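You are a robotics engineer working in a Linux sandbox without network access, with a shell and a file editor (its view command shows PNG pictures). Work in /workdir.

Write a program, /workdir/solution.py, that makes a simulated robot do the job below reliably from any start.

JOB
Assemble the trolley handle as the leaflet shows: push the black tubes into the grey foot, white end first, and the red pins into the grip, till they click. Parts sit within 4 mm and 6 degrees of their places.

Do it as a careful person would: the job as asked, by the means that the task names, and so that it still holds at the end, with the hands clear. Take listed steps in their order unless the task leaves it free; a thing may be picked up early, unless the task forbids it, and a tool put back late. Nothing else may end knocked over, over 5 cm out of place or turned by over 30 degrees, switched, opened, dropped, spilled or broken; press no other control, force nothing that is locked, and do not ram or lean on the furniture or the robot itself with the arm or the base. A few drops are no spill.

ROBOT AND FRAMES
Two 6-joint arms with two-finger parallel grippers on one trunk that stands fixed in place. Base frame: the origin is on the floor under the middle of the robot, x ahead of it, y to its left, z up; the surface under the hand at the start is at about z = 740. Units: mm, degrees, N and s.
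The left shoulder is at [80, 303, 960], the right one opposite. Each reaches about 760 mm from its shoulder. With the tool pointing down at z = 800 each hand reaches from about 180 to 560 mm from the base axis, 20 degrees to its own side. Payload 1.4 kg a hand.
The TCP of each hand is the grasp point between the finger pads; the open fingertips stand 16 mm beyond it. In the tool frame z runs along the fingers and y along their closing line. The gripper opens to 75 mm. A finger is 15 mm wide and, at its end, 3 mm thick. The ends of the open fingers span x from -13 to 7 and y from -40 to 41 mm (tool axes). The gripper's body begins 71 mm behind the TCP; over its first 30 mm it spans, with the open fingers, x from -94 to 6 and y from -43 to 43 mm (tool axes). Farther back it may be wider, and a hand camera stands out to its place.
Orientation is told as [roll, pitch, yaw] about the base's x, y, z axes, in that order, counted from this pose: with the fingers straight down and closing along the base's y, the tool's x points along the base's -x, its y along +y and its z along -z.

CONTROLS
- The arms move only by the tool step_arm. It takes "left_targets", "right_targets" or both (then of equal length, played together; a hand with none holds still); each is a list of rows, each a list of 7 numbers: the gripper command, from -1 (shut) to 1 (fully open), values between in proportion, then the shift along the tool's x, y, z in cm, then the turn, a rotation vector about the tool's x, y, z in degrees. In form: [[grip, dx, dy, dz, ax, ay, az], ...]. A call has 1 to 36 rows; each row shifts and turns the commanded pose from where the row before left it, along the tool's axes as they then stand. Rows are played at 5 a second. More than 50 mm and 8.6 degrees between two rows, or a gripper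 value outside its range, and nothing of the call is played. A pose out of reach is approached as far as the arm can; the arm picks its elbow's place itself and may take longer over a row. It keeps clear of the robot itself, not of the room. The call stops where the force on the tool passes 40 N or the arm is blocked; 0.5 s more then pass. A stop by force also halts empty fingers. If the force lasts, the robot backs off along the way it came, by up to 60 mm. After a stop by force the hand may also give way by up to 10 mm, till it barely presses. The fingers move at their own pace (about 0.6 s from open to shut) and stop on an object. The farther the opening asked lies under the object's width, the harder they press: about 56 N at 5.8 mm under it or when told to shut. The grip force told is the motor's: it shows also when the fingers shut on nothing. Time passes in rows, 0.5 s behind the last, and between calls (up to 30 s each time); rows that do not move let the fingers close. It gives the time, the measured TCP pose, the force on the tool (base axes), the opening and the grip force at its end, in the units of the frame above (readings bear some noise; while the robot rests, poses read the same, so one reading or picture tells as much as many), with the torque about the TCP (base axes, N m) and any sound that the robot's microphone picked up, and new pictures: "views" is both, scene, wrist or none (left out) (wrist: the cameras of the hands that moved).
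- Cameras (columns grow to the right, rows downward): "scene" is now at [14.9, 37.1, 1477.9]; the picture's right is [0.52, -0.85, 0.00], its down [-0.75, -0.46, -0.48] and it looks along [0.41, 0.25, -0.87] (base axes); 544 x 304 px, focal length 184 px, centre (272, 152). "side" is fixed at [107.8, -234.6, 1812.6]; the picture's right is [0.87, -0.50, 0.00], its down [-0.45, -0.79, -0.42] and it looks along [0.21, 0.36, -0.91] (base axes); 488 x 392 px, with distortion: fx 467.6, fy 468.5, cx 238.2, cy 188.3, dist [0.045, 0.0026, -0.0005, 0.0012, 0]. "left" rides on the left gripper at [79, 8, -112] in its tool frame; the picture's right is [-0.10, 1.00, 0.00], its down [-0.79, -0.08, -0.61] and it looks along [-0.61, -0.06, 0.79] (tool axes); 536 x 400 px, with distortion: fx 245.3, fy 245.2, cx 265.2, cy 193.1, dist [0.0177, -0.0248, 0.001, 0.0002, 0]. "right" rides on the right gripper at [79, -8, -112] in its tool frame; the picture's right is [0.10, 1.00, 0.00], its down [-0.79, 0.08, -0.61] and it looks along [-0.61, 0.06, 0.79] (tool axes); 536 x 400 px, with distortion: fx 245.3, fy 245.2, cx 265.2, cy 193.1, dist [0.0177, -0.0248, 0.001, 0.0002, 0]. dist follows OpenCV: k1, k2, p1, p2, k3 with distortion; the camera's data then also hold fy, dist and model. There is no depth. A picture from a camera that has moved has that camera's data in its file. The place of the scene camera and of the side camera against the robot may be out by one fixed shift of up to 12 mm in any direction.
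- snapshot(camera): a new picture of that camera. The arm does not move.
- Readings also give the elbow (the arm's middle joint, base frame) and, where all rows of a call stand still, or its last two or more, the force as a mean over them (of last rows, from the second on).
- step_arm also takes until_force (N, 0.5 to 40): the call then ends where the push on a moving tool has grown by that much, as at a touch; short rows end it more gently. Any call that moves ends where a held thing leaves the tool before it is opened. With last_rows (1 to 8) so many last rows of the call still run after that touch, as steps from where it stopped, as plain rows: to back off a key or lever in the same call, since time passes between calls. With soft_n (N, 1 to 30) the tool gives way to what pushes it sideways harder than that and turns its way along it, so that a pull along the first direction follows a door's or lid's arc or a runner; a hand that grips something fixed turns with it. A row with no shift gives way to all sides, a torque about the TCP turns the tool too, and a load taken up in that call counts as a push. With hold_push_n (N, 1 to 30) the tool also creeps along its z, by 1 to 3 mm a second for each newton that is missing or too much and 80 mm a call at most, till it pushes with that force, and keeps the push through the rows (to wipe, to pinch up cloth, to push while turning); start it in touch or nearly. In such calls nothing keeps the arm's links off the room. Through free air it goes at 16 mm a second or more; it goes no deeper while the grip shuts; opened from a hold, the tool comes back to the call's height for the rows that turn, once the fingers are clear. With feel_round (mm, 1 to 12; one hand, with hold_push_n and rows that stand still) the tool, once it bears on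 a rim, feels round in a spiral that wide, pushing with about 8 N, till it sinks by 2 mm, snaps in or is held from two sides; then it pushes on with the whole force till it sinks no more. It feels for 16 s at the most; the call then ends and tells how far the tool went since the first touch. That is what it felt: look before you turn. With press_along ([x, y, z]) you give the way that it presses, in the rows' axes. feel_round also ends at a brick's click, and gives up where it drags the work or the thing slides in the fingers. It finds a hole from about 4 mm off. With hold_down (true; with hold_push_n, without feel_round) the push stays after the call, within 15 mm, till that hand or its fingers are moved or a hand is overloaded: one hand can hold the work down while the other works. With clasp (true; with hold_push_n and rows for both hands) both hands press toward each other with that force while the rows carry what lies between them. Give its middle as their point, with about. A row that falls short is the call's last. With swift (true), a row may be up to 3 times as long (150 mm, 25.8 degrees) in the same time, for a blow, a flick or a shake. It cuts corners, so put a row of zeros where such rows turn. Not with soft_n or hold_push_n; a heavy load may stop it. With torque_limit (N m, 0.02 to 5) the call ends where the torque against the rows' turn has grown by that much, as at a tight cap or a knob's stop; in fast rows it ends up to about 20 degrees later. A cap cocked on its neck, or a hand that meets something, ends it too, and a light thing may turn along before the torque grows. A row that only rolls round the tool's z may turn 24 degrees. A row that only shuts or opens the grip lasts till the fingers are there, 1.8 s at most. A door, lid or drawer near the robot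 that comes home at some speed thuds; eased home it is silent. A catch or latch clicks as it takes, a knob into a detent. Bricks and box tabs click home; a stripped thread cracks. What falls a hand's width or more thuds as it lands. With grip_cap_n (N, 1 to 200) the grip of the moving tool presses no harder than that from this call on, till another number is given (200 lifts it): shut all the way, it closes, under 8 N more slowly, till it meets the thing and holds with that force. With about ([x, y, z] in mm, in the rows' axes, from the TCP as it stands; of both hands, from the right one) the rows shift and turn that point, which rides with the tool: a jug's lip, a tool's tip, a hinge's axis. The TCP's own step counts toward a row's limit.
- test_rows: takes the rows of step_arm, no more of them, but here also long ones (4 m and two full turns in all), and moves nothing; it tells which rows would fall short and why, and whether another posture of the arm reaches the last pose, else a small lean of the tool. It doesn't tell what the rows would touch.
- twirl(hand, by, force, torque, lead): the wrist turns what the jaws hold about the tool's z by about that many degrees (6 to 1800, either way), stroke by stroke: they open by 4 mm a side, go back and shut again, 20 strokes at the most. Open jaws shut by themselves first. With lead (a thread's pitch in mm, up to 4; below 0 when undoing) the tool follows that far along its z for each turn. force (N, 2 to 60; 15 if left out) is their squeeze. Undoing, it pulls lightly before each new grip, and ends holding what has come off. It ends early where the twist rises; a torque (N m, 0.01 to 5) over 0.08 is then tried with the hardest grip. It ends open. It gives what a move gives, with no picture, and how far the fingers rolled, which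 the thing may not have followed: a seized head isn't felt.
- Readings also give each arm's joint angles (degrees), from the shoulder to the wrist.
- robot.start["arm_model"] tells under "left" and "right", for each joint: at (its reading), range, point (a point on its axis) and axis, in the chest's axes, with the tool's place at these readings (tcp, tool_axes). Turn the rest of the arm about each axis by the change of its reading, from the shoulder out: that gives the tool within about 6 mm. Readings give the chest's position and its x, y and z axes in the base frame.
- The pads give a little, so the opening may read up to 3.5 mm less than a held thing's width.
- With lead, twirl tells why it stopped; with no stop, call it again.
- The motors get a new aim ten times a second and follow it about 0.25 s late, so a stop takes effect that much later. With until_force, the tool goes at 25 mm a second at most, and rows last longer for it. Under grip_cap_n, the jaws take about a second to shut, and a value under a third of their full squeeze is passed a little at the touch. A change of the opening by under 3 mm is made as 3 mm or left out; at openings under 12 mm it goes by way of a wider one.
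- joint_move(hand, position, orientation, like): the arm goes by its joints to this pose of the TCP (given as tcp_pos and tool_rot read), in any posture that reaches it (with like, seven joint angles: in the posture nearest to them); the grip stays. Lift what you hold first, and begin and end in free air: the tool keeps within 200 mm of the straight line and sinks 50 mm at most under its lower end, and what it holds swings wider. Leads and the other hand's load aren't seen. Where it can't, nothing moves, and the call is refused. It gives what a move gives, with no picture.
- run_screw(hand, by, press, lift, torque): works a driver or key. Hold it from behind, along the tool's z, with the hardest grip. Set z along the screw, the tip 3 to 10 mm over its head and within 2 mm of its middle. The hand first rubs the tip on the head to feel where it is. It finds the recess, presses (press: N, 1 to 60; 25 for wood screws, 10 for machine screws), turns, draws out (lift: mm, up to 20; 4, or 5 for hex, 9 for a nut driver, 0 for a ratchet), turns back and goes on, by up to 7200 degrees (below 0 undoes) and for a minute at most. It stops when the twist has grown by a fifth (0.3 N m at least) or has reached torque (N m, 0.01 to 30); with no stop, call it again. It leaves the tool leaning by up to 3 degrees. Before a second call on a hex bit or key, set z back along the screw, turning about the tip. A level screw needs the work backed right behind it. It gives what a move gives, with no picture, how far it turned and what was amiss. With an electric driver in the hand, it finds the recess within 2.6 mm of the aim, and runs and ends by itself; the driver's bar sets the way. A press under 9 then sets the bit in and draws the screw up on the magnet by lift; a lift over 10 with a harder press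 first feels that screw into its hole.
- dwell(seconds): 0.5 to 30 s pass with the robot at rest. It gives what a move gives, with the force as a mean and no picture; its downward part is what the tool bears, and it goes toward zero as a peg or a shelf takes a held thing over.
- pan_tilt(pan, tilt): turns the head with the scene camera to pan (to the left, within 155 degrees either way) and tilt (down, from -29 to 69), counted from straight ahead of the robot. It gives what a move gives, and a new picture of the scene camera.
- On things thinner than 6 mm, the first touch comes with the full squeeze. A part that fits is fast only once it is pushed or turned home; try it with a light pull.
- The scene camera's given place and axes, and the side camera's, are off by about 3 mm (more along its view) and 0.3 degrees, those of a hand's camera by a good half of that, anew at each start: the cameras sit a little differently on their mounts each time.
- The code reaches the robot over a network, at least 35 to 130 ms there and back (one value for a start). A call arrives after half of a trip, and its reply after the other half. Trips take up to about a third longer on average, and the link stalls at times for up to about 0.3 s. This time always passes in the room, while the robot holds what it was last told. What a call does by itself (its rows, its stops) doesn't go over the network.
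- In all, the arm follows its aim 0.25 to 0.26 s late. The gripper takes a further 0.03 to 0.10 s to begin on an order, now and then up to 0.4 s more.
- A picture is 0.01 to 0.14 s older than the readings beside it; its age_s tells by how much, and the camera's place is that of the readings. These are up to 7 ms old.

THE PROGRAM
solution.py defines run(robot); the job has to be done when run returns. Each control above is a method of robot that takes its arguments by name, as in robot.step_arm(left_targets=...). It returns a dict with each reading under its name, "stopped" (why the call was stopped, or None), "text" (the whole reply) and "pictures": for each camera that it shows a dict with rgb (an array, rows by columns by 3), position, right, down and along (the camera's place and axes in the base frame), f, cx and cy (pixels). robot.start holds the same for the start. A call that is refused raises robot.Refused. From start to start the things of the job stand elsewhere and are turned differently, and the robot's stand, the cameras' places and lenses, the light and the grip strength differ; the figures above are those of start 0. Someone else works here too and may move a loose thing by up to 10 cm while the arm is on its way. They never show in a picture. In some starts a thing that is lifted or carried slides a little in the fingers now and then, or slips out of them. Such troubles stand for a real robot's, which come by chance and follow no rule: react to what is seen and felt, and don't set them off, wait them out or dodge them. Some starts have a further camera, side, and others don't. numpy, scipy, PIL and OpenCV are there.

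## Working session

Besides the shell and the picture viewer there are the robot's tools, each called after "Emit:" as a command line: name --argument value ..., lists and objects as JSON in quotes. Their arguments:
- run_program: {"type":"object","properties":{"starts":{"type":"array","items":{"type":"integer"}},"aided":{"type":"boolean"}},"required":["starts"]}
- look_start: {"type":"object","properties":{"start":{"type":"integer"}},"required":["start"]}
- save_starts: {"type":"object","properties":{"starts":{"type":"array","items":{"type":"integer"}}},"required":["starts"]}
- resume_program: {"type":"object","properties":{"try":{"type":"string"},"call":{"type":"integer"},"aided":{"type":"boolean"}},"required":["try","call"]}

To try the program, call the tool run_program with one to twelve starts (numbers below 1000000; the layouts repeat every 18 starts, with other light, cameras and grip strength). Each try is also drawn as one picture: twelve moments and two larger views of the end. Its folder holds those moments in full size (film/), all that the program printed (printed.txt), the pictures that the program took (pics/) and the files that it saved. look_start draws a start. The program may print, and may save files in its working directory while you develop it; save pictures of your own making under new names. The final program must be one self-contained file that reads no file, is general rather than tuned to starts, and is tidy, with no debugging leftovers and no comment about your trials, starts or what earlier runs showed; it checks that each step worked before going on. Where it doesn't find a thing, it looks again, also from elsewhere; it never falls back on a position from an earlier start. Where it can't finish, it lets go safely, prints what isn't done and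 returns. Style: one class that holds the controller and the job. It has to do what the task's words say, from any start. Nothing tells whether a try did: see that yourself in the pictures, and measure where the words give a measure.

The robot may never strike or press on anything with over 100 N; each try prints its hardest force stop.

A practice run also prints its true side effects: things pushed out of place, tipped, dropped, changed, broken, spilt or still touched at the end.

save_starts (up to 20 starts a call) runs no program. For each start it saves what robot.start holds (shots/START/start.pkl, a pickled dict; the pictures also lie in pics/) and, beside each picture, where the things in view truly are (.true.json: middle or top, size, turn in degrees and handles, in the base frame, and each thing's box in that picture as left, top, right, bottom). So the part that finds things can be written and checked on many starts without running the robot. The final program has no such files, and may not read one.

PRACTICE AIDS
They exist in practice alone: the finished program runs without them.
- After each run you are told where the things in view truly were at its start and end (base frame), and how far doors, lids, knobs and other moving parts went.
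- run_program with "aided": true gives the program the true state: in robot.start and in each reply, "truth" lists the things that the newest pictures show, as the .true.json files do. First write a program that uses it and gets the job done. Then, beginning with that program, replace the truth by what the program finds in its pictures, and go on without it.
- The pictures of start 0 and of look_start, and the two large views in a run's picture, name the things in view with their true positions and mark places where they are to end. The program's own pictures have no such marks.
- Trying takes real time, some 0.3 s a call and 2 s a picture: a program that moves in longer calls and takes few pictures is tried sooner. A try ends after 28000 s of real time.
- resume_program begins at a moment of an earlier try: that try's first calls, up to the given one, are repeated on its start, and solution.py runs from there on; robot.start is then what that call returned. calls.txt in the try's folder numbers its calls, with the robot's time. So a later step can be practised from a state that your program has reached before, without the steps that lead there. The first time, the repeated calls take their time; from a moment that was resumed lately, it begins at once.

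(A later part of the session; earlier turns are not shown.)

```bash
cd /workdir && cat src/g_plan.py src/i_run.py
```

```text
    # ---- finding things

    def overview(self, names):
        """Look over the whole table with the head, the free hands out of the way."""
        for hand in HANDS:
            if not self.load_of(hand):
                self.park(hand)
        self.take(self.robot.pan_tilt(pan=0, tilt=58))
        self.read_scene(names)

    def peek(self, hand, point, yaw=0.0, distance=230.0, first=()):
        """Bring a hand's camera over a point and study the picture."""
        world, sight = self.surroundings(hand), self.pose(hand + ' eye', hand)[:3, 3] + distance * np.array([-0.36, 0, 0.93])
        for swing, tilt in sorted(((a, b) for a in range(-135, 136, 15) for b in (0, -20, 20, 40, 55)), key=lambda v: abs(v[0] - yaw) + 2 * abs(v[1])):
            T = pointing(*point, swing, tilt) @ shift(*-sight)
            if T[2, 3] > TABLE + 60 and self.spare(hand, T) > 8 and self.room(hand, T, self.frames[hand].width, world) > 20:
                self.travel(hand, T)
                view = self.look(hand, first)
                if any(self.frames[name].seen == view.clock for name in self.known()):
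                    self.note_mat(view)
                return view
        return None

    def nearer_hand(self, point):
        free = [hand for hand in HANDS if not self.load_of(hand)]
        hand = max(free, key=lambda hand: SIDE[hand] * (point[1] - 100))
        if OTHER[hand] in free:
            self.park(OTHER[hand])
        if self.frames[hand].width > 5:
            self.set_jaws(hand, 0)
        return hand

    def doubtful(self, names=THINGS):
        return [name for name in names if self.frames[name].seen <= self.frames[name].missed and self.frames[name].parent is None]

    def survey(self):
        """Find all things, and learn both arms' errors from several views of them."""
        self.overview(THINGS)
        for number, name in enumerate(sorted(self.known(), key=lambda name: (self.pose(name)[1, 3] < 100, THINGS.index(name)))):
            point = self.pose(name)[:3, 3]
            hand = self.nearer_hand(point)
            self.peek(hand, point, (0, 50, -50, -85)[number % 4] * SIDE[hand], 300 if kind_of(name) != 'pin' and number % 4 == 0 else 230)
        self.search(self.doubtful())

    def search(self, names):
        """Seek lost things: where they were, from the head, and then all over the table."""
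        spots = [self.pose(name)[:3, 3] for name in names if self.frames[name].T is not None]
        spots += [None] + [np.array([x, y, TABLE]) for x in (230, 410, 590) for y in (450, 270, 90, -90, -270, -450)]
        while spots and self.doubtful(names):
            spot = spots.pop(0)
            if spot is None:
                lost = self.doubtful(names)
                for name in lost:
                    self.put(name, None, None, np.zeros(6))
                self.overview(lost)
                spots = [self.pose(name)[:3, 3] for name in lost if self.frames[name].T is not None] + spots
                continue
            view = self.peek(self.nearer_hand(spot), spot, distance=280)
            for name in self.doubtful(names) if view else []:
                if self.refind(view, name):
                    body = self.frames[name].shape.bulk
                    self.fixtures = [solid for solid in self.fixtures if distance_to(body, apply(inv(self.pose(name)), [solid.mean(0)]))[0] > 35]
        lost = [name for name in self.doubtful(names) if name in PARTS]
        if lost:
            raise Trouble('cannot find ' + ', '.join(lost))

    # ---- taking and laying down

    def holds(self, name, places=None, tilts=(0, 15, -15, 30, -30, 40), sides=(0, 180), leans=(0,)):
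        """Ways to hold a part. G is the TCP in its frame once gripped; a leaning hand comes to `at` from `over`."""
        shape, found = self.frames[name].shape, []
        for (x, y, yaw, width), tilt, side in product(places or PLACES[kind_of(name)], tilts, sides):
            reach = shape.rest * (0.93 if shape.colour == 'red' else 2 / 3) - 5.5 * abs(np.sin(np.radians(tilt)))
            G = pointing(x, y, 0, yaw + side, tilt) @ shift(0, 0, reach / np.cos(np.radians(tilt)) - 15.5)
            if min(distance_to(shape.bulk, self.fingers(G @ shift(error), width + 2)).min() for error in (-4, 4)) > 0:
                for lean in leans:
                    askew = shift(0, 0, abs(lean) / 6) @ turn('y', lean)
                    found.append(NS(G=G, at=askew @ G, over=askew @ shift(0, 0, HOVER) @ G, width=width, across=int(yaw == 0),
                                    cost=np.hypot(x, y) / 25 + abs(tilt) / 10 + (tilt < 0) + abs(lean)))
        return found

    def rate(self, hand, hold, T, world):
        """What speaks against holding a part that lies at T in this way, and how far the jaws may open there."""
        poses = T @ np.array([hold.at, (hold.at + hold.over) / 2, hold.over])
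        spare = self.spare(hand, poses).min()
        for gap in (11, 7, 4) if spare > 2 else ():
            room = min(self.room(hand, P, hold.width + 2 * gap, world) for P in poses)
            if room > (6 if gap > 4 else 1.5):
                return (11 - gap) + max(8 - room, 0) + max(15 - spare, 0) / 2, hold.width + 2 * gap
        return np.inf, 0

    def clear_of_body(self, hand, hold, T):
        over, ready = T @ hold.over, ready_pose(hand, TABLE + 120)
        outside = shift(max(330 - over[0, 3], 0)) @ over
        return over[0, 3] > 340 or self.allowed(hand, glide(hand, self.pose(hand), ready, 90) + glide(hand, ready, outside, 90) + [over, T @ hold.at])

    def ranked(self, hand, holds, T, world):
        """The holds that will do for a part at T, the best first."""
        queue, holds = [], sorted(holds, key=lambda hold: -hold.cost)
        while queue or holds:
            if holds and (not queue or holds[-1].cost < queue[0].total):
                hold = holds.pop()
                cost, opening = self.rate(hand, hold, T, world)
                if opening:
                    insort(queue, NS(**{**vars(hold), 'total': hold.cost + cost, 'opening': opening}), key=lambda hold: hold.total)
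            else:
                yield queue.pop(0)

    def best_hold(self, hand, holds, T, world):
        return next((hold for hold in islice(self.ranked(hand, holds, T, world), 12) if self.clear_of_body(hand, hold, T)), None)

    def grasp(self, hand, name, holds):
        """Close a hand on a part in the best of some ways, looking before each step."""
        thing = self.frames[name]
        for _ in range(4):
            before = self.pose(name)
            hold = self.best_hold(hand, holds, before, self.surroundings(hand, [name]))
            if hold is None:
                raise Trouble('no way to take the %s' % name)
            self.grip[hand] = 1.0
            self.travel(hand, before @ hold.over)
            if self.look(hand, self.members(name)).clock > thing.seen:
                raise Trouble('the %s is not where it was' % name)
            if np.abs(to_twist(inv(before) @ self.pose(name))).max() < 10 and self.rate(hand, hold, self.pose(name), self.surroundings(hand, [name]))[1]:
                break
        self.grip[hand] = hold.opening / 37.5 - 1
        T = self.pose(name) @ (hold.at + (hold.over - hold.at) * (2 * thing.shape.rest + 4) / HOVER)
        self.move(hand, T)
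        self.settle(hand, T, tolerance=2)
        before = self.pose(name)
        if self.look(hand, self.members(name)).clock > thing.seen or np.abs(to_twist(inv(before) @ self.pose(name))).max() > 8:
            raise Trouble('the %s has moved' % name)
        T = self.pose(name) @ hold.at
        self.move(hand, T, 6)
        self.settle(hand, T, tolerance=1.6)
        self.frames[hand].hold = hold
        self.set_jaws(hand, 0)
        if not -4.5 < self.frames[hand].width - hold.width < 4:
            thing.missed = self.reply['clock']
            raise Trouble('the jaws did not close on the %s' % name)
        thing.T = thing.T @ hold.at @ inv(hold.G)
        self.attach(name, hand)
        sigma = np.full(6, FREE)
        sigma[[hold.across, 4 - hold.across, 5]] = 0.3, 0.5, 0.3
        self.loosen(name, np.where(sigma < FREE, [2, 2, 0, 1, 1, 1.5], [0.5, 0.5, 0.5, 0.3, 0.3, 0.3]))
        self.constrain(name, hand, inv(hold.G), sigma)

    def lift(self, hand, name):
        arm = self.frames[hand]
        arm.burden = self.pose(name, hand)[:3, 3]
        self.move(hand, self.pose(hand) @ inv(arm.hold.at) @ (0.15 * arm.hold.at + 0.85 * arm.hold.over), 12)
        self.check_hold(hand, name)

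    def check_hold(self, hand, name):
        """See that a carried part is still between the fingers, and where."""
        for slack in (2.5, 7):
            if not self.gripped(hand):
                raise Trouble('the %s slipped out' % name)
            self.slacken(name, slack, slack)
            if self.look(hand, [name]).clock == self.frames[name].seen:
                return
        raise Trouble('the %s has shifted in the fingers' % name)

    def gripped(self, hand):
        return self.frames[hand].width > self.frames[hand].hold.width - 4.5

    def tool_for(self, hand, name, T):
        """Where the tool has to be for the part that it holds to be at T."""
        return T @ inv(self.pose(name, hand))

    def release(self, hand):
        """Open a hand a little, leave what it held to the table, and go up."""
        arm = self.frames[hand]
        arm.burden = None
        self.follow({hand: [self.pose(hand)] * 3})
        if self.grip[hand] == -1 and arm.width > 3:
            self.set_jaws(hand, max(arm.width + 8, min(arm.hold.opening, arm.hold.width + 14)))
        for name in self.load_of(hand):
            if self.root(name) == name and self.frames[name].line is not None:
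                self.leave_in_line(name)
            elif self.root(name) == name:
                self.attach(name, None)
                self.loosen(name, [1, 1, 3, 1.5, 1.5, 0.6])
                self.rest_on_table(name)
        self.move(hand, shift(0, 0, HOVER) @ self.pose(hand))

    def leave_in_line(self, name):
        """An entered part rides with the foot, and only its depth is open."""
        x = self.frames[name].line
        gap = max(self.offset(name, x)[1], 0)
        T, play = inv(self.pose('foot')) @ self.seat(name, x, gap), dict(outer=0.8, inner=gap / 300).get(kind_of(name), 0)
        sigma = [0.3 + play, 4 if kind_of(name) in ('inner', 'pin') else 1.5, 0.3 + play, 0.15 + play / 2, 0.3, 0.15 + play / 2]
        self.put(name, 'foot', T @ shift(0, 0, -2 * play) @ turn('x', play), sigma)

    def rest_on_table(self, name):
        """A thing lies flat; the foot tips forward onto its tubes' ends while neither a hand nor the bezel holds them up."""
        T, kinds = self.pose(name), [kind_of(member) for member in self.members(name)]
        sag = 1.15 * (kinds[-1] == 'outer' and name == 'foot' and not self.holder(name))
        T = flat(T[0, 3], T[1, 3], TABLE + self.frames[name].shape.rest + sag / 3, yaw_of(T)) @ turn('x', sag)
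        self.constrain(name, None, T, [FREE, FREE, 0.15, 0.15, 0.2, FREE])

    def shift_part(self, hand, name, hold, T):
        """Carry a part to a place on the table."""
        if not self.load_of(OTHER[hand]):
            self.park(OTHER[hand])
        self.grasp(hand, name, [hold])
        self.lift(hand, name)
        self.lay_down(hand, name, T)

    def lay_down(self, hand, name, T):
        self.travel(hand, self.tool_for(hand, name, shift(0, 0, HOVER - 10) @ T))
        self.check_hold(hand, name)
        self.move(hand, self.tool_for(hand, name, shift(0, 0, 6) @ T))
        self.settle(hand, self.tool_for(hand, name, shift(0, 0, 6) @ T), tolerance=2)
        self.move(hand, self.tool_for(hand, name, shift(0, 0, -2) @ T), 3)
        self.release(hand)
        self.look(hand, [name])

    def let_go(self, hand):
        """Empty a hand without harm, whatever it was doing, and raise it."""
        arm = self.frames[hand]
        name = next((self.root(name) for name in self.load_of(hand)), None)
        if name and not self.gripped(hand) and self.frames[name].line is None:
            T = self.pose(name)
            self.attach(name, None)
            self.lay(name, T, 8, 6)
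            self.frames[name].missed, arm.burden = self.reply['clock'], None
        elif name and arm.burden is not None:
            T = self.pose(name)
            spots = self.spots(name, flat(T[0, 3], T[1, 3], 0, yaw_of(T)), ())
            for spot in spots[self.spare(hand, spots @ arm.hold.G) > 5][:1]:
                return self.lay_down(hand, name, spot)
        if self.pose(hand)[2, 3] < TABLE + 70:
            self.release(hand)

    # ---- making room

    def open_ground(self, but, keep_out=()):
        """For each cell of the table, how far it is from the table's edge and from anything on it."""
        free = self.table.copy()
        for solid in [*self.fixtures, *keep_out]:
            cv2.fillConvexPoly(free, cv2.convexHull(np.stack(cell_of(solid)[::-1], -1).astype(np.int32)), 0)
        for name in self.known():
            if name not in but:
                footprint(self.frames[name].shape, self.pose(name), free, value=0)
        return cv2.distanceTransform(free, cv2.DIST_L2, 5) * CELL

    def spots(self, name, near, keep_out):
        """Free places for a part on the table, by how little they differ from a wanted pose."""
        shape, ground = self.frames[name].shape, self.open_ground([name], keep_out)
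        steps = np.array([(x, y) for x in range(-450, 451, 25) for y in range(-750, 751, 25)])
        middles, poses, costs = apply(near, np.c_[steps, np.zeros(len(steps))])[:, :2], [], []
        for swing in (0, 15, -15, 30, -30, 50, -50, 70, -70, 90, -90, 120, -120, 150, -150, 180):
            T = flat(0, 0, TABLE + shape.rest, yaw_of(near) + swing)
            room = ground[cell_of(middles[:, None] + apply(T, shape.skin[shape.skin[:, 2] > 0])[:, :2])].min(1)
            for k in np.flatnonzero((room > 16) & (middles[:, 0] > 235)):
                poses.append(shift(*middles[k]) @ T)
                costs.append(np.hypot(*steps[k]) / 50 + abs(swing) / 12 + max(36 - room[k], 0) / 4)
        return np.array(poses).reshape(-1, 4, 4)[np.argsort(costs)]

    def relocate(self, name, spots, next_holds=()):
        """Move a part to the first of some spots that a free hand can serve and, if asked, the right hand can take it from."""
        world, now = self.surroundings(None, [name]), self.pose(name)
        holds = self.holds(name, leans=(0, 8, -8, 16, -16, 22, -22) if kind_of(name) in ('outer', 'inner') and now[0, 3] < 270 else (0,))
        if next_holds and len(spots):
            spots = spots[self.spare('right', spots[:, None] @ np.array([hold.over for hold in next_holds])).max(1) > 8]
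        picks = []
        for hand in HANDS if len(spots) else ():
            within = [hold for hold in holds if not self.load_of(hand) and self.spare(hand, spots[:1500] @ hold.G).max() > 5]
            tried = (hold for hold in islice(self.ranked(hand, within, now, world), 150) if self.clear_of_body(hand, hold, now))
            picks += [(hold.total, hand, hold, self.spare(hand, spots @ hold.G) > 5) for hold in islice(tried, 24)]
        picks.sort(key=lambda pick: pick[0])
        options = sorted((total + 2 * np.log(1 + k), k, i) for i, (total, _, _, reached) in enumerate(picks) for k in np.flatnonzero(reached)[:60])
        for _, k, i in options[:400]:
            hand, hold = picks[i][1:3]
            upright = NS(**{**vars(hold), 'at': hold.G, 'over': shift(0, 0, HOVER) @ hold.G})
            if self.rate(hand, upright, spots[k], world)[0] < 8 and self.clear_of_body(hand, upright, spots[k]):
                if not next_holds or self.best_hold('right', next_holds, spots[k], world):
                    self.shift_part(hand, name, hold, spots[k])
                    return True
        return False

    # ---- the job

    def attempt(self, step, *args):
        """Do a step; after trouble, free the hands, find what has moved, and try again."""
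        for tries_left in range(5, -1, -1):
            try:
                if self.troubled:
                    self.recover()
                return step(*args)
            except Trouble as why:
                print('Trouble: %s' % why)
                self.troubled = True
                if not tries_left:
                    raise

    def recover(self):
        for hand in reversed(HANDS):
            self.let_go(hand)
        self.search(self.doubtful(PARTS))
        self.troubled = False

    def fit_next(self, kind, x):
        """Fill a place with the part that is already on its way there, or else with the nearest of its kind."""
        names = [name for name in PARTS if kind_of(name) == kind and self.frames[name].line in (None, x)]
        name = min(names, key=lambda name: (self.frames[name].line is None, np.linalg.norm((self.pose(name) - self.seat(name, x))[:2, 3])))
        self.join(name, x)
        self.frames[name].home = True

    def clear_hands(self):
        for hand in reversed(HANDS):
            self.let_go(hand)
            self.park(hand)
```

```bash
cd /workdir && cat src/h_job.py
```

```text
    # ---- where to build

    def lane(self, kind, x, site):
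        """The ground that a part covers on its way to its seat, with room for the fingers."""
        (y, depth), (_, half, back, front) = SEATS[kind], np.abs(np.array(self.shapes[kind].boxes)).max(0)
        return apply(site, block((x - half - 22, x + half + 22), (y - depth - back - 45, y + front), (-13, 13)))

    def zone(self, site):
        return [apply(site, block((-110, 110), (-530, 60), (-13, 13)))]

    def joining_holds(self, name, deep=False):
        """How the right hand holds a part to put it on: tubes from behind, with the camera looking along them."""
        kind = kind_of(name)
        if kind in ('bezel', 'grip'):
            return self.holds(name, PLACES[kind][:3], (0, 15, -15), (0,))
        if kind == 'pin':
            return self.holds(name, None, (48,), (0,)) + self.holds(name, None, (-35,), (180,))
        ys = (-90, -70, -45) if kind == 'outer' else (-118,) if deep else (15, -15, 45, -45)
        holds = self.holds(name, [(0, y, 90, PLACES[kind][0][3]) for y in ys], (20, 30, 10, 38) if deep and kind == 'inner' else (38, 30, 20, 10), (0,))
        for number, hold in enumerate(holds):
            hold.cost = 2 * (number // 4) + number % 4
        return holds

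    def choose_site(self):
        """The place for the foot from which both hands reach all that is to come, with little to clear away."""
        sites = np.array([flat(x, y, TABLE + 13, yaw) for x in range(300, 561, 15) for y in range(150, 391, 15) for yaw in range(-45, 46, 5)])
        spare = np.min([self.spare('left', sites @ pointing(x, 3, 7)) for x in (-30, 30)], 0)
        for name, xs in (('outer 1', (-SOCKET, SOCKET)), ('inner 1', (-SOCKET, SOCKET)), ('bezel', (0,)), ('grip', (0,))):
            y, depth = SEATS[kind_of(name)]
            for x, (gap, deep) in product(xs, ((0, True), (depth + 25, False))):
                G = shift(x, y - gap, 30) @ np.array([hold.G for hold in self.joining_holds(name, deep)[:3]])
                spare = np.minimum(spare, self.spare('right', sites[:, None] @ G).max(1))
        points = np.array([(x, y, 0, 1) for x in range(-95, 96, 19) for y in range(-515, 46, 14)]).T
        cells = cell_of(np.swapaxes(sites @ points, 1, 2))
        room = self.open_ground(PARTS)[cells].min(1)
        cost = np.maximum(25 - spare, 0) / 4 + np.maximum(35 - room, 0) / 8 + np.maximum(370 - sites[:, 0, 3], 0) / 25 + 100 * ((spare < 5) | (room < 10))
        for name in PARTS[1:]:
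            cost += grown(footprint(self.frames[name].shape, self.pose(name), np.zeros_like(self.table)), 6)[cells].max(1)
        if cost.min() >= 100:
            raise Trouble('no room to build the handle')
        self.site = sites[cost.argmin()]

    def make_room(self, area, but):
        """Move the loose parts that lie in an area out of the whole working zone."""
        body = faces_of([area])
        for name in PARTS[1:]:
            if self.loose(name) and name not in but and distance_to(body, apply(self.pose(name), self.frames[name].shape.skin)).min() < 0:
                T = self.pose(name)
                near = flat(T[0, 3], T[1, 3], 0, yaw_of(self.site) if kind_of(name) != 'pin' else -45)
                spots = self.spots(name, near, self.zone(self.site))
                soon = self.joining_holds(name) if kind_of(name) in ('inner', 'grip', 'pin') else ()
                if not (soon and self.relocate(name, spots, soon) or self.relocate(name, spots)):
                    raise Trouble('cannot move the %s out of the way' % name)

    def place_foot(self):
        self.make_room(apply(self.site, block((-110, 110), (-45, 60), (-13, 13))), [])
        if not self.relocate('foot', self.site[None]):
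            raise Trouble('cannot bring the foot to its place')

    def fetch(self, name, holds, staging):
        """Get a part into the right hand, by way of a place on the table where it cannot be taken as it lies."""
        for _ in range(3):
            if self.best_hold('right', holds, self.pose(name), self.surroundings(None, [name])):
                self.park('left')
                self.grasp('right', name, holds)
                self.lift('right', name)
                return
            spots = self.spots(name, staging, ())
            if not (self.relocate(name, spots, holds) or self.relocate(name, spots)):
                break
        raise Trouble('cannot get the %s into the right hand' % name)

    # ---- pushing parts together

    def seat(self, name, x, gap=0.0):
        """Where a part is to end on the line at x, or a gap short of that."""
        if kind_of(name) == 'pin':
            return self.pose('grip') @ flat(x, 24.5, 7 + gap, self.frames[name].spin) @ turn('x', -90)
        return self.pose('foot') @ shift(x, SEATS[kind_of(name)][0] - gap, 0)

    def nose(self, name):
        """The point, in a part's frame, that enters first."""
        return np.array([0, np.array(self.frames[name].shape.boxes)[:, 3].max(), 0])

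    def offset(self, name, x):
        """Where a part's nose is against its seat: across, how far it has still to go, and up."""
        return (apply(inv(self.seat(name, x)) @ self.pose(name), self.nose(name)) - self.nose(name)) * (1, -1, 1)

    def brace(self, force):
        """The wrench with which the left hand holds the foot down."""
        anchor = self.frames['left'].anchor
        return wrench(anchor, anchor[:3, 3] + 3 * self.pose('foot')[:3, 1], (0, 0, -force))

    def steady(self, x):
        """Take hold of the foot with the left hand, near the line of the push, and press it level to the table."""
        if self.holder('foot') != 'left':
            holds = self.holds('foot', [(x * share, 2.85, 0, 34.3) for share in (0.46, 0.3, 0)], (0, 12, -12), (0,))
            self.grasp('left', 'foot', [NS(**{**vars(hold), 'cost': abs(hold.G[0, 3] - x) / 5 + hold.cost}) for hold in holds])
            T = self.pose('foot')
            anchor = self.frames['left'].anchor = self.tool_for('left', 'foot', flat(T[0, 3], T[1, 3], TABLE + 13, yaw_of(T)))
            self.follow({'left': [anchor] * 7}, {'left': np.outer([0.2, 0.4, 0.6, 0.8, 1, 1, 1], self.brace(HOLD_DOWN))})
            self.loosen('foot', [0.3, 0.3, 1, 0.6, 0.6, 0.2])
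            self.rest_on_table('foot')

    def watch(self, name):
        """Look at the work with the cameras of the hands that are on it."""
        if not self.gripped('right'):
            raise Trouble('the %s slipped out' % name)
        hands = [hand for hand in reversed(HANDS) if self.load_of(hand)]
        self.step({hand: [[self.grip[hand]] + [0.0] * 6] for hand in hands}, views='wrist')
        self.loosen('foot', [0.2, 0.2, 0.2, 0.1, 0.1, 0.1])
        self.rest_on_table('foot')
        for slack in (0.1 if kind_of(name) == 'pin' else 0.4, 3, 7):
            self.slacken(name, slack, slack)
            for hand in hands:
                self.study(hand, self.members('foot') + [name])
            if self.frames[name].missed < self.reply['clock'] or self.frames[name].seen == self.reply['clock']:
                break

    def aim(self, name, x, gap, aside):
        """Bring the part in the right hand in line with its seat, but for a small offset across and up."""
        for _ in range(4):
            self.watch(name)
            goal = self.seat(name, x, gap) @ shift(aside[0], 0, aside[1])
            corners = self.nose(name) + block((-SOCKET, SOCKET) if x == 0 else [0], [0], [0])
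            if np.linalg.norm((apply(inv(goal) @ self.pose(name), corners) - corners) * (1, 0.3, 1), axis=1).max() < 0.9:
                break
            T = self.tool_for('right', name, goal)
            self.move('right', T, 4)
            self.settle('right', T, apply(self.pose(name, 'right'), self.nose(name)), 0.8)

    def press(self, T, line, stroke, force, skew=(0, 0)):
        """Lead the right hand on from T along the y of a line, while its push rises and eases off again and the left hand bears against it."""
        point, way, push = line[:3, 3], line[:3, 1], line[:3, :3] @ (skew[0], 1, skew[1])
        rise = np.linspace(0, 1, int(np.clip(max(abs(stroke), force) / 3, 4, 22)) + 1)[1:]
        forces = force * np.r_[rise, 1, 1, 1, np.linspace(1, 0, 2 + int(force / 4))[1:]]
        ways = {'right': [shift(*way * stroke * min((k + 1) / len(rise), 1)) @ T for k in range(len(forces))]}
        pushes = {'right': [wrench(T, point, force * push) for T, force in zip(ways['right'], forces)]}
        if self.holder('foot') == 'left':
            anchor = self.frames['left'].anchor
            ways['left'] = [anchor] * len(forces)
            pushes['left'] = [wrench(anchor, point, -0.6 * force * way) + self.brace(HOLD_DOWN + 0.4 * force) for force in forces]
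        self.follow(ways, pushes)

    def shove(self, name, x, gap, force, aside=(0, 0)):
        """Lead the held part along its line to a gap from its seat. Gives how far it went."""
        start = self.offset(name, x)[1]
        line = self.seat(name, x, start) @ shift(aside[0], 0, aside[1])
        self.press(self.tool_for('right', name, line), line, start - gap, force)
        self.slacken(name, *((0.1, 0.5) if kind_of(name) == 'pin' else (0.3, 1.2)))
        return start - self.offset(name, x)[1]

    def engage(self, name, x):
        """Find the mouth with the part's nose and enter it.

        A tube is aimed high, since the soft wrist dips it at a touch; the bezel and the grip glide in on the table.
        """
        depth, high = SEATS[kind_of(name)][1], dict(outer=1.5, inner=0.8, pin=0).get(kind_of(name), 1.5)
        for across, up in ((0, 0), (0, 0), (0, 1.5), (1.5, 0), (-1.5, 0), (0, -1.5), (1.5, 1.5), (-1.5, 1.5), (1.5, -1.5), (-1.5, -1.5)):
            self.aim(name, x, depth + 4, (across, high + up * (x != 0)))
            for way_in, force in ((3, 0), (8, 0.3), (14, 0.8)):
                height = up - 2 if x == 0 else (up + high) * (force == 0)
                self.shove(name, x, depth - way_in, force, (across, height))
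                if self.offset(name, x)[1] > depth - way_in + 5.5:
                    break
            self.watch(name)
            offset = self.offset(name, x)
            if offset[1] < depth - 8.5 and np.abs(offset[::2]).max() < 3:
                self.frames[name].line, self.frames['right'].burden, self.snapped = x, None, False
                return
            self.shove(name, x, depth + 6, 0)
        raise Trouble('the %s does not find its way in' % name)

    def slide(self, name, x, goal):
        """Push an entered part on to about a gap from its seat, no harder than it takes."""
        force = 1.5
        while self.offset(name, x)[1] > goal + 5:
            if force > 17:
                raise Trouble('the %s sticks' % name)
            step = min(self.offset(name, x)[1] - goal, 45)
            if self.shove(name, x, self.offset(name, x)[1] - step, force) < step / 2:
                force += 3
                self.watch(name)

    def push_home(self, name, x):
        """Press a part that has no latch till it goes no farther."""
        for force in (4, 7, 9, 11):
            if self.shove(name, x, min(self.offset(name, x)[1] - 2, 0), force) < 1 and force > 4:
                break

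    def pressing_holds(self, name):
        """Where the shut fingertips go to press: into a black tube's open end, or onto a pin's head."""
        if kind_of(name) == 'pin':
            return [shift(0, -15.5, 0) @ turn('y', spin) @ turn('x', -90) @ turn('y', tilt) @ shift(0, 0, -16)
                    for tilt in (0, 12) for spin in range(0, 360, 30)]
        return [pointing(0, -110, 0, 90 + swing, tilt) @ turn('z', roll) @ shift(0, 0, -16)
                for tilt in (55, 50, 45) for swing, roll in ((0, 90), (-12, 85), (-24, 80))]

    def snap_home(self, name, x):
        """Press a black tube or a pin from behind till it snaps in: harder each time, and against any drift of the fingertips."""
        thing, world = self.frames[name], self.surroundings('right', [name])
        ways = [(min(self.spare('right', self.pose(name) @ G), 20) - number / 10, G) for number, G in enumerate(self.pressing_holds(name))
                if self.room('right', self.seat(name, x) @ G, 0, world) > 4]
        spare, G = max(ways, key=lambda way: way[0], default=(0, None))
        if spare < 2:
            raise Trouble('no way to press the %s' % name)
        self.set_jaws('right', 0)
        self.travel('right', shift(0, 0, 12) @ self.pose(name) @ shift(0, -25, 0) @ G)
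        skew = np.array([0, -0.07 * (kind_of(name) == 'outer')])
        for force in (18, 23, 27, 31):
            for gap in (14, 11, 0):
                if self.look('right', self.members(name)).clock == thing.missed:
                    raise Trouble('the %s is not where it was' % name)
                T = self.pose(name) @ shift(0, -gap, 0) @ G
                self.move('right', T, 5)
                if gap:
                    self.settle('right', T, (0, 0, 16))
            line = shift(*apply(T, (0, 0, 16)) - self.seat(name, x)[:3, 3]) @ self.seat(name, x)
            self.press(T, line, max(self.offset(name, x)[1], 2), force, skew)
            skew -= np.clip(apply(inv(line) @ self.pose('right'), (0, 0, 16))[::2] / 80, -0.08, 0.08)
            self.move('right', self.pose(name) @ shift(0, -16, 0) @ G, 5)
            if self.snapped:
                self.put(name, 'foot', inv(self.pose('foot')) @ self.seat(name, x), [0.2, 0.3, 0.2, 0.1, 0.1, 0.1])
                return self.move('right', shift(0, 0, 30) @ self.pose('right'))
            self.loosen(name, [0, 2, 0, 0, 0, 0])
        raise Trouble('the %s does not snap in' % name)

    def review(self, name):
        """Look from above how far an entered part is from its seat. One that is not on its line counts as loose again."""
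        thing = self.frames[name]
        for yaw, doubt in ((45, 3), (0, 8), (80, 15)):
            self.loosen(name, [0, doubt, 0, 0, 0, 0])
            rear = apply(self.pose(name), (0, np.array(thing.shape.boxes)[:, 2].min() + 15, 0))
            view = self.peek('right', rear, yaw, 190, self.members(name))
            if view and thing.seen == view.clock:
                return self.offset(name, thing.line)[1]
        self.attach(name, None)
        thing.line, thing.home, thing.missed = None, False, self.reply['clock']
        raise Trouble('the %s is not on its line' % name)

    def enter(self, name, x):
        """Bring a tube, the bezel or the grip, and start it on its way."""
        kind, (y, depth) = kind_of(name), SEATS[kind_of(name)]
        way = self.pose('foot') @ np.array([shift(x, y - depth - 20, HOVER), shift(x, y - depth + 30, 0), shift(x, y - depth + 30, HOVER)])
        holds = self.joining_holds(name)
        for hold in holds:
            hold.spare = self.spare('right', way @ hold.G)
            hold.cost += max(15 - hold.spare.min(), 0) / 2
        self.make_room(self.lane(kind, x, self.pose('foot')), [name])
        self.fetch(name, [hold for hold in holds if hold.spare[:2].min() > 5], self.seat(name, x, depth + 30))
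        self.travel('right', self.tool_for('right', name, shift(0, 0, 25) @ self.seat(name, x, depth + (55 if kind == 'outer' else 20))))
        self.check_hold('right', name)
        self.steady(x)
        self.move('right', self.tool_for('right', name, shift(0, 0, 4) @ self.seat(name, x, depth + 15)))
        self.engage(name, x)
        self.slide(name, x, self.frames['right'].hold.G[1, 3] + y - SEATS['bezel'][0] + 60 if kind == 'inner' else 2)

    def enter_pin(self, name, x):
        """Stand a pin in its hole in the grip, deep enough to pass the silver tube's wall."""
        thing, T = self.frames[name], self.pose(name)
        self.fetch(name, self.joining_holds(name), flat(T[0, 3], T[1, 3], 0, -70))
        world, ways = self.surroundings('right', [name]), []
        for thing.spin in range(0, 360, 10):
            tools = [self.tool_for('right', name, self.seat(name, x, gap)) for gap in (12, 30, 55)]
            spare = self.spare('right', np.array(tools)).min()
            if spare > 3:
                room = min(self.room('right', T @ shift(0, 0, -1), self.frames['right'].width, world) for T in tools)
                ways.append((min(spare, 30) / 5 + min(room, 8) - 100 * (room < 3), thing.spin))
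        rating, thing.spin = max(ways, default=(-1, 0))
        if rating < 0:
            raise Trouble('no way to stand the %s in its hole' % name)
        self.travel('right', self.tool_for('right', name, self.seat(name, x, 55)))
        self.check_hold('right', name)
        self.move('right', self.tool_for('right', name, self.seat(name, x, 30)), 6)
        self.engage(name, x)
        self.slide(name, x, 5)

    def join(self, name, x):
        """Put a part in its place and see that it is home."""
        thing, kind = self.frames[name], kind_of(name)
        if thing.line is None:
            (self.enter_pin if kind == 'pin' else self.enter)(name, x)
            if x != 0:
                self.release('right')
        elif self.review(name) < 2.5 and kind not in ('outer', 'pin'):
            return
        if kind != 'pin':
            self.steady(x)
        if kind in ('outer', 'pin'):
            self.snap_home(name, x)
        else:
            if self.holder(name) != 'right':
                self.grasp('right', name, self.joining_holds(name, True))
                self.slide(name, x, 8)
            self.push_home(name, x)
            self.release('right')
        if kind != 'pin':
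            self.release('left')
        if kind not in ('outer', 'pin') and self.review(name) > 2.5:
            raise Trouble('the %s is not home' % name)
```

```bash
cd /workdir && cat src/c_vision.py
```

```text
# ---------------------------------------------------------------- pictures

GAMMA = 2.2
CELL = 2.5
GRID = np.stack(np.meshgrid(np.arange(40, 900, CELL), np.arange(-760, 760, CELL), indexing='ij'), -1)


def cell_of(points):
    cells = np.round((np.asarray(points)[..., :2] - GRID[0, 0]) / CELL).astype(int)
    return np.clip(cells[..., 0], 0, GRID.shape[0] - 1), np.clip(cells[..., 1], 0, GRID.shape[1] - 1)


def outline_of(cells):
    """The convex outline, in mm, of grid cells as OpenCV lists them."""
    return GRID[tuple(cv2.approxPolyDP(cv2.convexHull(cells), 0.8, True)[:, 0, ::-1].T)]


def ramp(value, start, end):
    return np.clip((value - start) / (end - start), 0, 1).astype(np.float32)


def make_view(picture):
    pose = shift(*picture['position'])
    u, _, v = np.linalg.svd(np.c_[picture['right'], picture['down'], picture['along']])
    pose[:3, :3] = u @ v
    rgb = picture['rgb'].astype(np.float32)
    return NS(rgb=rgb, pose=pose, size=np.array(rgb.shape[1::-1]), maps={}, dist=np.asarray(picture.get('dist', np.zeros(5)), float),
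              focal=np.array([picture['f'], picture.get('fy', picture['f'])]), centre=np.array([picture['cx'], picture['cy']]) - 0.5)


def read_colours(view, bare):
    """Sort the pixels by colour, against the mat's as it shows where the table is expected to be bare."""
    soft = cv2.GaussianBlur(view.rgb, (0, 0), 0.6)
    logs = np.log(soft + 8)
    blue, red, light = logs[..., 2] - logs[..., 0], logs[..., 0] - logs[..., 1], logs.mean(2)
    lit = light > np.log(45)
    sample = bare & lit if (bare & lit).sum() > 500 else lit
    sample = sample & (blue >= np.percentile(blue[sample], 40))
    blue, light = blue - np.median(blue[sample]), light - np.median(light[sample])
    grey = (blue < -0.15) & (light > -1.2)
    depth = np.clip(-np.median(blue[grey]), 0.25, 0.6) if grey.sum() > 500 else 0.35
    red = red - (np.median(red[grey]) if grey.sum() > 500 else 0)
    plain = ((np.abs(blue) < 0.2 * depth) & (np.abs(light) < 0.45)).astype(np.float32)
    near = cv2.blur(np.dstack([light * plain, plain]), (41, 41))
    view.light = light - near[..., 0] / (near[..., 1] + 0.05)
    view.warmth = -blue / depth
    view.mat = ramp(np.maximum(1.6 * view.warmth, 0) + 1.25 * np.abs(view.light), 0.9, 0.45)
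    view.red = ramp(red, 0.08, 0.4) * ramp(view.warmth * depth - red, depth + 0.15, depth)
    view.shades = np.dstack([view.rgb.mean(2), 0.7 * (soft[..., 2] - soft[..., 0]), view.rgb[..., 0] - view.rgb[..., 1]]).astype(np.float32)


def project(view, points):
    """Pixels of points given in the camera's frame."""
    z = np.maximum(points[..., 2], 1.0)
    x, y = points[..., 0] / z, points[..., 1] / z
    r2 = np.minimum(x * x + y * y, 2.6)
    k1, k2, p1, p2, k3 = view.dist
    radial = 1 + r2 * (k1 + r2 * (k2 + r2 * k3))
    bent = np.stack([x * radial + 2 * p1 * x * y + p2 * (r2 + 2 * x * x), y * radial + p1 * (r2 + 2 * y * y) + 2 * p2 * x * y], -1)
    return bent * view.focal + view.centre


def paint(view, solids, T, canvas=None):
    """Fill the outlines of convex solids whose frame stands at T in the camera's."""
    if canvas is None:
        canvas = np.zeros(view.rgb.shape[:2], np.uint8)
    for solid in solids:
        p = apply(T, solid)
        ahead, behind = p[p[:, 2] > 8], p[p[:, 2] <= 8]
        if len(ahead) and len(behind):
            a, b = np.repeat(ahead, len(behind), 0), np.tile(behind, (len(ahead), 1))
            ahead = np.vstack([ahead, a + (b - a) * ((a[:, 2] - 8) / (a[:, 2] - b[:, 2]))[:, None]])
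        if len(ahead):
            cv2.fillConvexPoly(canvas, cv2.convexHull(np.clip(project(view, ahead) * 8, -1e5, 1e5).astype(np.int32)), 1, shift=3)
    return canvas


def grown(mask, radius):
    return cv2.dilate(mask.astype(np.uint8), cv2.getStructuringElement(cv2.MORPH_ELLIPSE, (2 * radius + 1, 2 * radius + 1)))


def lookup(image, pixels):
    out = cv2.remap(image, pixels.reshape(len(pixels), -1, 2).astype(np.float32), None, cv2.INTER_LINEAR, borderValue=0)
    return out.reshape(pixels.shape[:-1] + image.shape[2:])


def pixel_rates(view, T, points):
    """How the points' pixels move with a twist of their frame."""
    p = apply(T, points)
    by_shift = np.stack([(project(view, p + 0.2 * way) - project(view, p)) / 0.2 for way in T[:3, :3].T], 2)
    return np.concatenate([by_shift, np.radians(np.cross(points[:, None], by_shift))], 2)


def visible_edges(view, shape, T, others=()):
    """The edge points that the camera sees of a shape at T; others lists (solids, pose, margin) of what may hide them."""
    eye = inv(T)[:3, 3]
    sight = eye - shape.point
    distance = np.linalg.norm(sight, axis=1)
    facing = np.einsum('nk,njk->nj', sight / distance[:, None], shape.faces)
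    rim = (facing[:, 0] * facing[:, 1] < 0) & ~shape.hollow
    p = apply(T, shape.point)
    pixel = project(view, p)
    ok = np.where(shape.smooth, rim, facing.max(1) > np.where(shape.drawn, 0.25, 0.02))
    ok &= (p[:, 2] > 25) & (pixel > 5).all(1) & (pixel < view.size - 6).all(1)
    if shape.colour == 'silver':
        ok &= shape.point[:, 2] > shape.rest - 0.1
    i = np.flatnonzero(ok)
    for body, pose, margin in others:
        if len(i):
            back = inv(pose)
            i = i[~ray_hits(body, back[:3, 3], apply(back, p[i]), 1 - 1 / distance[i], margin)]
    if len(i):
        i = i[~ray_hits(shape.body, eye, shape.point[i], 1 - 0.6 / distance[i], -0.1)]
    tangent = (project(view, apply(T, shape.point[i] + 0.2 * shape.along[i])) - pixel[i]) / 0.2
    span = np.linalg.norm(tangent, axis=1)
    i, tangent, span = i[span > 0.05], tangent[span > 0.05], span[span > 0.05]
    if len(i) < 6:
        return None
    tangent /= span[:, None]
    normal = np.c_[-tangent[:, 1], tangent[:, 0]]
    across = (np.c_[normal / view.focal, np.zeros(len(i))] * p[i, 2:]) @ T[:3, :3]
    outline = shape.body if shape.colour != 'silver' else faces_of([block(shape.boxes[0][:2], shape.boxes[0][2:], (shape.rest - 0.1, shape.rest))])
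    solid = [ray_hits(outline, eye, shape.point[i] + s * 1.2 * across, 9.0) for s in (1, -1)]
    normal[solid[0] & ~solid[1]] *= -1
    return NS(index=i, point=shape.point[i], pixel=pixel[i], normal=normal, tangent=tangent, border=solid[0] != solid[1], length=span * shape.length[i])


def ground_of(view, shape):
    """How much each pixel looks like the ground that this shape stands out from."""
    return 1 - view.red if shape.colour == 'red' else view.mat


def edge_map(view, shape, blur):
    """Per pixel the slope of the ground and the doubled direction of any edge, both about 1 on a clean edge."""
    key = (shape.colour == 'red', blur)
    if key not in view.maps:
        ground = ground_of(view, shape)
        dx, dy = (cv2.Sobel(view.shades[..., :2], cv2.CV_32F, a, b) / 8 for a, b in ((1, 0), (0, 1)))
        power = (dx * dx + dy * dy).sum(2) + 20
        layers = [cv2.Sobel(ground, cv2.CV_32F, a, b) / 8 for a, b in ((1, 0), (0, 1))]
        layers += [(dx * dx - dy * dy).sum(2) / power / 3, (2 * dx * dy).sum(2) / power / 3]
        view.maps[key] = cv2.GaussianBlur(np.dstack(layers), (0, 0), blur) * np.float32(2.5 * np.hypot(blur, 1))
    return view.maps[key]


def search_pose(view, shape, T, edges, spread):
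    """The twist, within a covariance, that lays these edges best on the picture's: sampling from coarse to fine."""
    rng = np.random.default_rng(0)
    weight = edges.length * np.where(edges.border, 1, 0.4)
    k = rng.choice(len(weight), 240, p=weight / weight.sum())
    point, normal = edges.point[k], edges.normal[k]
    wanted = np.c_[normal * edges.border[k, None], 0.5 * (normal[:, 0] ** 2 - normal[:, 1] ** 2), normal.prod(1)].astype(np.float32)
    rates = pixel_rates(view, T, point)
    across = np.einsum('nk,nkj->nj', normal, rates)
    width = np.sqrt(np.einsum('ni,ij,nj->n', across, spread, across).mean())
    whiten = np.linalg.inv(np.linalg.cholesky(spread))
    best, cloud, count = np.zeros((1, 6)), spread, 2500 if width > 4 else 500
    for blur in [b for b in (6.0, 4.0, 2.5) if b < width / 1.5][:3] + [1.5, 1.0, 1.0]:
        twists = np.vstack([best, best[rng.integers(len(best), size=count)] + rng.multivariate_normal(np.zeros(6), cloud, count)])
        moved = point + twists[:, None, :3] + np.cross(np.radians(twists[:, None, 3:]), point)
        pixels = project(view, apply(T, moved).astype(np.float32))
        score = np.einsum('mnk,nk->m', lookup(edge_map(view, shape, blur), pixels), wanted) / len(k) - 0.004 * ((twists @ whiten.T) ** 2).sum(1)
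        order = np.argsort(-score)
        best, count = twists[order[:6]], 500
        cloud = 0.5 * np.cov(twists[order[:25]].T) + 0.001 * spread
    return best[0]


def match_edges(view, shape, edges, reach, crowded):
    """For each edge point the offset to the picture's nearest edge along its normal, and a weight."""
    steps = np.arange(-reach - 2.5, reach + 2.6, 0.5)
    line = edges.pixel[:, None] + steps[None, :, None] * edges.normal[:, None]
    shades = sum(lookup(view.shades, line + t * edges.tangent[:, None]) for t in (-1.2, 0, 1.2)) / 3
    slope = (shades[:, 7:-3] - shades[:, 3:-7]) / 2
    linear = (np.maximum(shades[..., 0], 1) / 128) ** GAMMA * 64 / GAMMA
    strength, sharp = np.hypot(slope[..., 0], slope[..., 1]), np.hypot(linear[:, 7:-3] - linear[:, 3:-7], 0.5 * slope[..., 1])
    if shape.colour == 'red':
        strength = sharp = np.maximum(-slope[..., 2], 0) * edges.border[:, None]
    steps = steps[5:-5]
    peak = np.zeros(sharp.shape, bool)
    peak[:, 1:-1] = (sharp[:, 1:-1] >= sharp[:, :-2]) & (sharp[:, 1:-1] > sharp[:, 2:])
    trust = peak * (strength > 2) * strength ** 2 / (strength ** 2 + 25)
    rows, k = np.arange(len(trust)), np.clip((trust * np.exp(-(steps / reach) ** 2)).argmax(1), 1, len(steps) - 2)
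    a, b, c = (sharp[rows, k + j] for j in (-1, 0, 1))
    offset = np.clip(steps[k] + 0.25 * (a - c) / np.minimum(a - 2 * b + c, -1e-6), -reach, reach)
    gaps = edges.pixel[:, None] - edges.pixel[None]
    aside, ahead = (np.abs(np.einsum('ijk,ik->ij', gaps, way)) for way in (edges.normal, edges.tangent))
    twin = ((aside > 0.3) & (aside < 2.2) & (ahead < edges.length / 2 + 0.5) & (np.abs(edges.normal @ edges.normal.T) > 0.9)).any(1)
    weight = trust[rows, k] * edges.length * np.where(twin, 0.3 * edges.border, 1) * np.where(crowded, 0.5, 1)
    return offset, weight


def fit_pose(view, shape, T, spread, others, clutter):
    """Refine a shape's pose on the picture's edges. Gives the twist, its information, and how well the outline agrees."""
    twist, prior = np.zeros(6), np.linalg.inv(spread)
    edges = visible_edges(view, shape, T, others)
    if edges is None:
        return None
    across = np.einsum('nk,nkj->nj', edges.normal, pixel_rates(view, T, edges.point))
    if np.einsum('ni,ij,nj->n', across, spread, across).max() > 1:
        twist = search_pose(view, shape, T, edges, spread)
    for reach in (3.0, 2.0, 1.5):
        now = T @ from_twist(twist)
        edges = visible_edges(view, shape, now, others)
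        if edges is None:
            return None
        outside = edges.pixel + 3 * edges.normal
        crowded = lookup(clutter, outside) > 0
        offset, weight = match_edges(view, shape, edges, reach, crowded)
        across = np.einsum('nk,nkj->nj', edges.normal, pixel_rates(view, now, edges.point))
        step = np.zeros(6)
        for _ in range(3):
            w = weight / (1 + ((offset - across @ step) / (0.3 * reach)) ** 2) ** 2
            information = across.T @ (across * w[:, None])
            pull = across.T @ (w * offset) + information @ twist
            step = np.linalg.solve(information + prior, pull) - twist
        twist = twist + step
    clear = edges.border & (~crowded | (shape.colour == 'red'))
    ground = ground_of(view, shape)
    contrast = lookup(ground, outside) - lookup(ground, edges.pixel - 2 * edges.normal)
    met = (weight > 0) & (np.abs(offset - across @ step) < 1)
    seen = edges.length[clear].sum()
    return NS(twist=twist, information=information, pull=pull, seen=seen, length=edges.length.sum(),
              agreement=(edges.length * (met | (contrast > 0.5)))[clear].sum() / max(seen, 1e-6),
              support=(edges.length * met).sum() / edges.length.sum())


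def top_view(view, camera, image, height):
    """A picture as it falls on the level plane at some height over the table."""
    points = apply(inv(camera), np.dstack([GRID, np.full(GRID.shape[:2], TABLE + height)]))
    return lookup(image.astype(np.float32), np.where(points[..., 2:] > 20, project(view, points), -9))


def footprint(shape, T, canvas, origin=GRID[0, 0], value=1):
    for box in shape.boxes:
        corners = (apply(T, block(box[:2], box[2:], [0]))[:, :2] - origin) / CELL
        cv2.fillConvexPoly(canvas, cv2.convexHull(np.round(corners[:, ::-1] * 16).astype(np.int32)), value, shift=4)
    return canvas


def stencil(shape, yaw, ring):
    """Weights of the cells inside a footprint and of those in a band round it."""
    half = int((np.abs(shape.boxes).max() * 1.15 + ring) / CELL) + 2
    cells = np.stack(np.meshgrid(*[np.arange(-half, half + 1) * CELL] * 2, indexing='ij'), -1) @ turn('z', yaw)[:2, :2]
    gap = np.min([np.maximum(np.maximum(b[0] - cells[..., 0], cells[..., 0] - b[1]), np.maximum(b[2] - cells[..., 1], cells[..., 1] - b[3]))
                  for b in shape.boxes], 0)
    inside, band = ramp(gap, 0.5, -2.0), ramp(gap, 0, 2.5) * ramp(gap, ring + 1, ring - 1)
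    return inside / inside.sum(), band / band.sum()


def find_shape(view, camera, shape, usable):
    """Where on the table a shape's outline fits the picture best: a list of (score, pose)."""
    wood = ramp(view.warmth, 1.4, 1.9) * (1 - view.red)
    neutral = (1 - view.mat) * (1 - view.red) * (1 - wood)
    solid = {'dark': neutral * np.maximum(ramp(view.light, 0.1, -0.15), 0.3), 'silver': neutral * ramp(view.light, -0.3, 0),
             'red': view.red, 'wood': wood}[shape.colour]
    heights = {'silver': [2 * shape.rest], 'red': [shape.rest]}.get(shape.colour, [0, 2 * shape.rest])
    known = np.min([top_view(view, camera, usable, h) for h in heights], 0)
    filled = np.min([top_view(view, camera, solid, h) for h in heights], 0) * known
    rows, columns = np.nonzero(cv2.blur(filled, (3, 3)) > 0.3)
    if not len(rows):
        return []
    window = np.s_[max(rows.min() - 20, 0):rows.max() + 20, max(columns.min() - 20, 0):columns.max() + 20]
    around = filled if shape.colour != 'red' else np.maximum(filled, cv2.blur(top_view(view, camera, 1 - view.mat, 0), (25, 25)) * known - 0.25)
    evidence, bare = (filled + 0.3 * (1 - known))[window], (around + 0.15 * (1 - known))[window]
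    ring = 4 if shape.colour == 'red' else 8

    def scores(yaw):
        inside, band = stencil(shape, yaw, ring)
        return cv2.filter2D(evidence, -1, inside, borderType=cv2.BORDER_CONSTANT) - cv2.filter2D(bare, -1, band, borderType=cv2.BORDER_CONSTANT)

    mirrored = len(shape.boxes) == 1
    yaws = np.arange(-90, 90, 2.5) if mirrored else np.arange(-180, 180, 15.0 if shape.colour == 'red' else 4.0)
    best, best_yaw = np.full(evidence.shape, -9, np.float32), np.zeros(evidence.shape)
    for yaw in yaws:
        score = scores(yaw)
        best_yaw[score > best] = yaw
        best = np.maximum(best, score)
    found = []
    for _ in range(5):
        cell = np.unravel_index(best.argmax(), best.shape)
        T = flat(*GRID[window][cell], TABLE + shape.rest, best_yaw[cell])
        found.append((float(best[cell]), T))
        best[grown(footprint(shape, T, np.zeros(best.shape, np.uint8), GRID[window][0, 0]), 6) > 0] = -9
    return found
```

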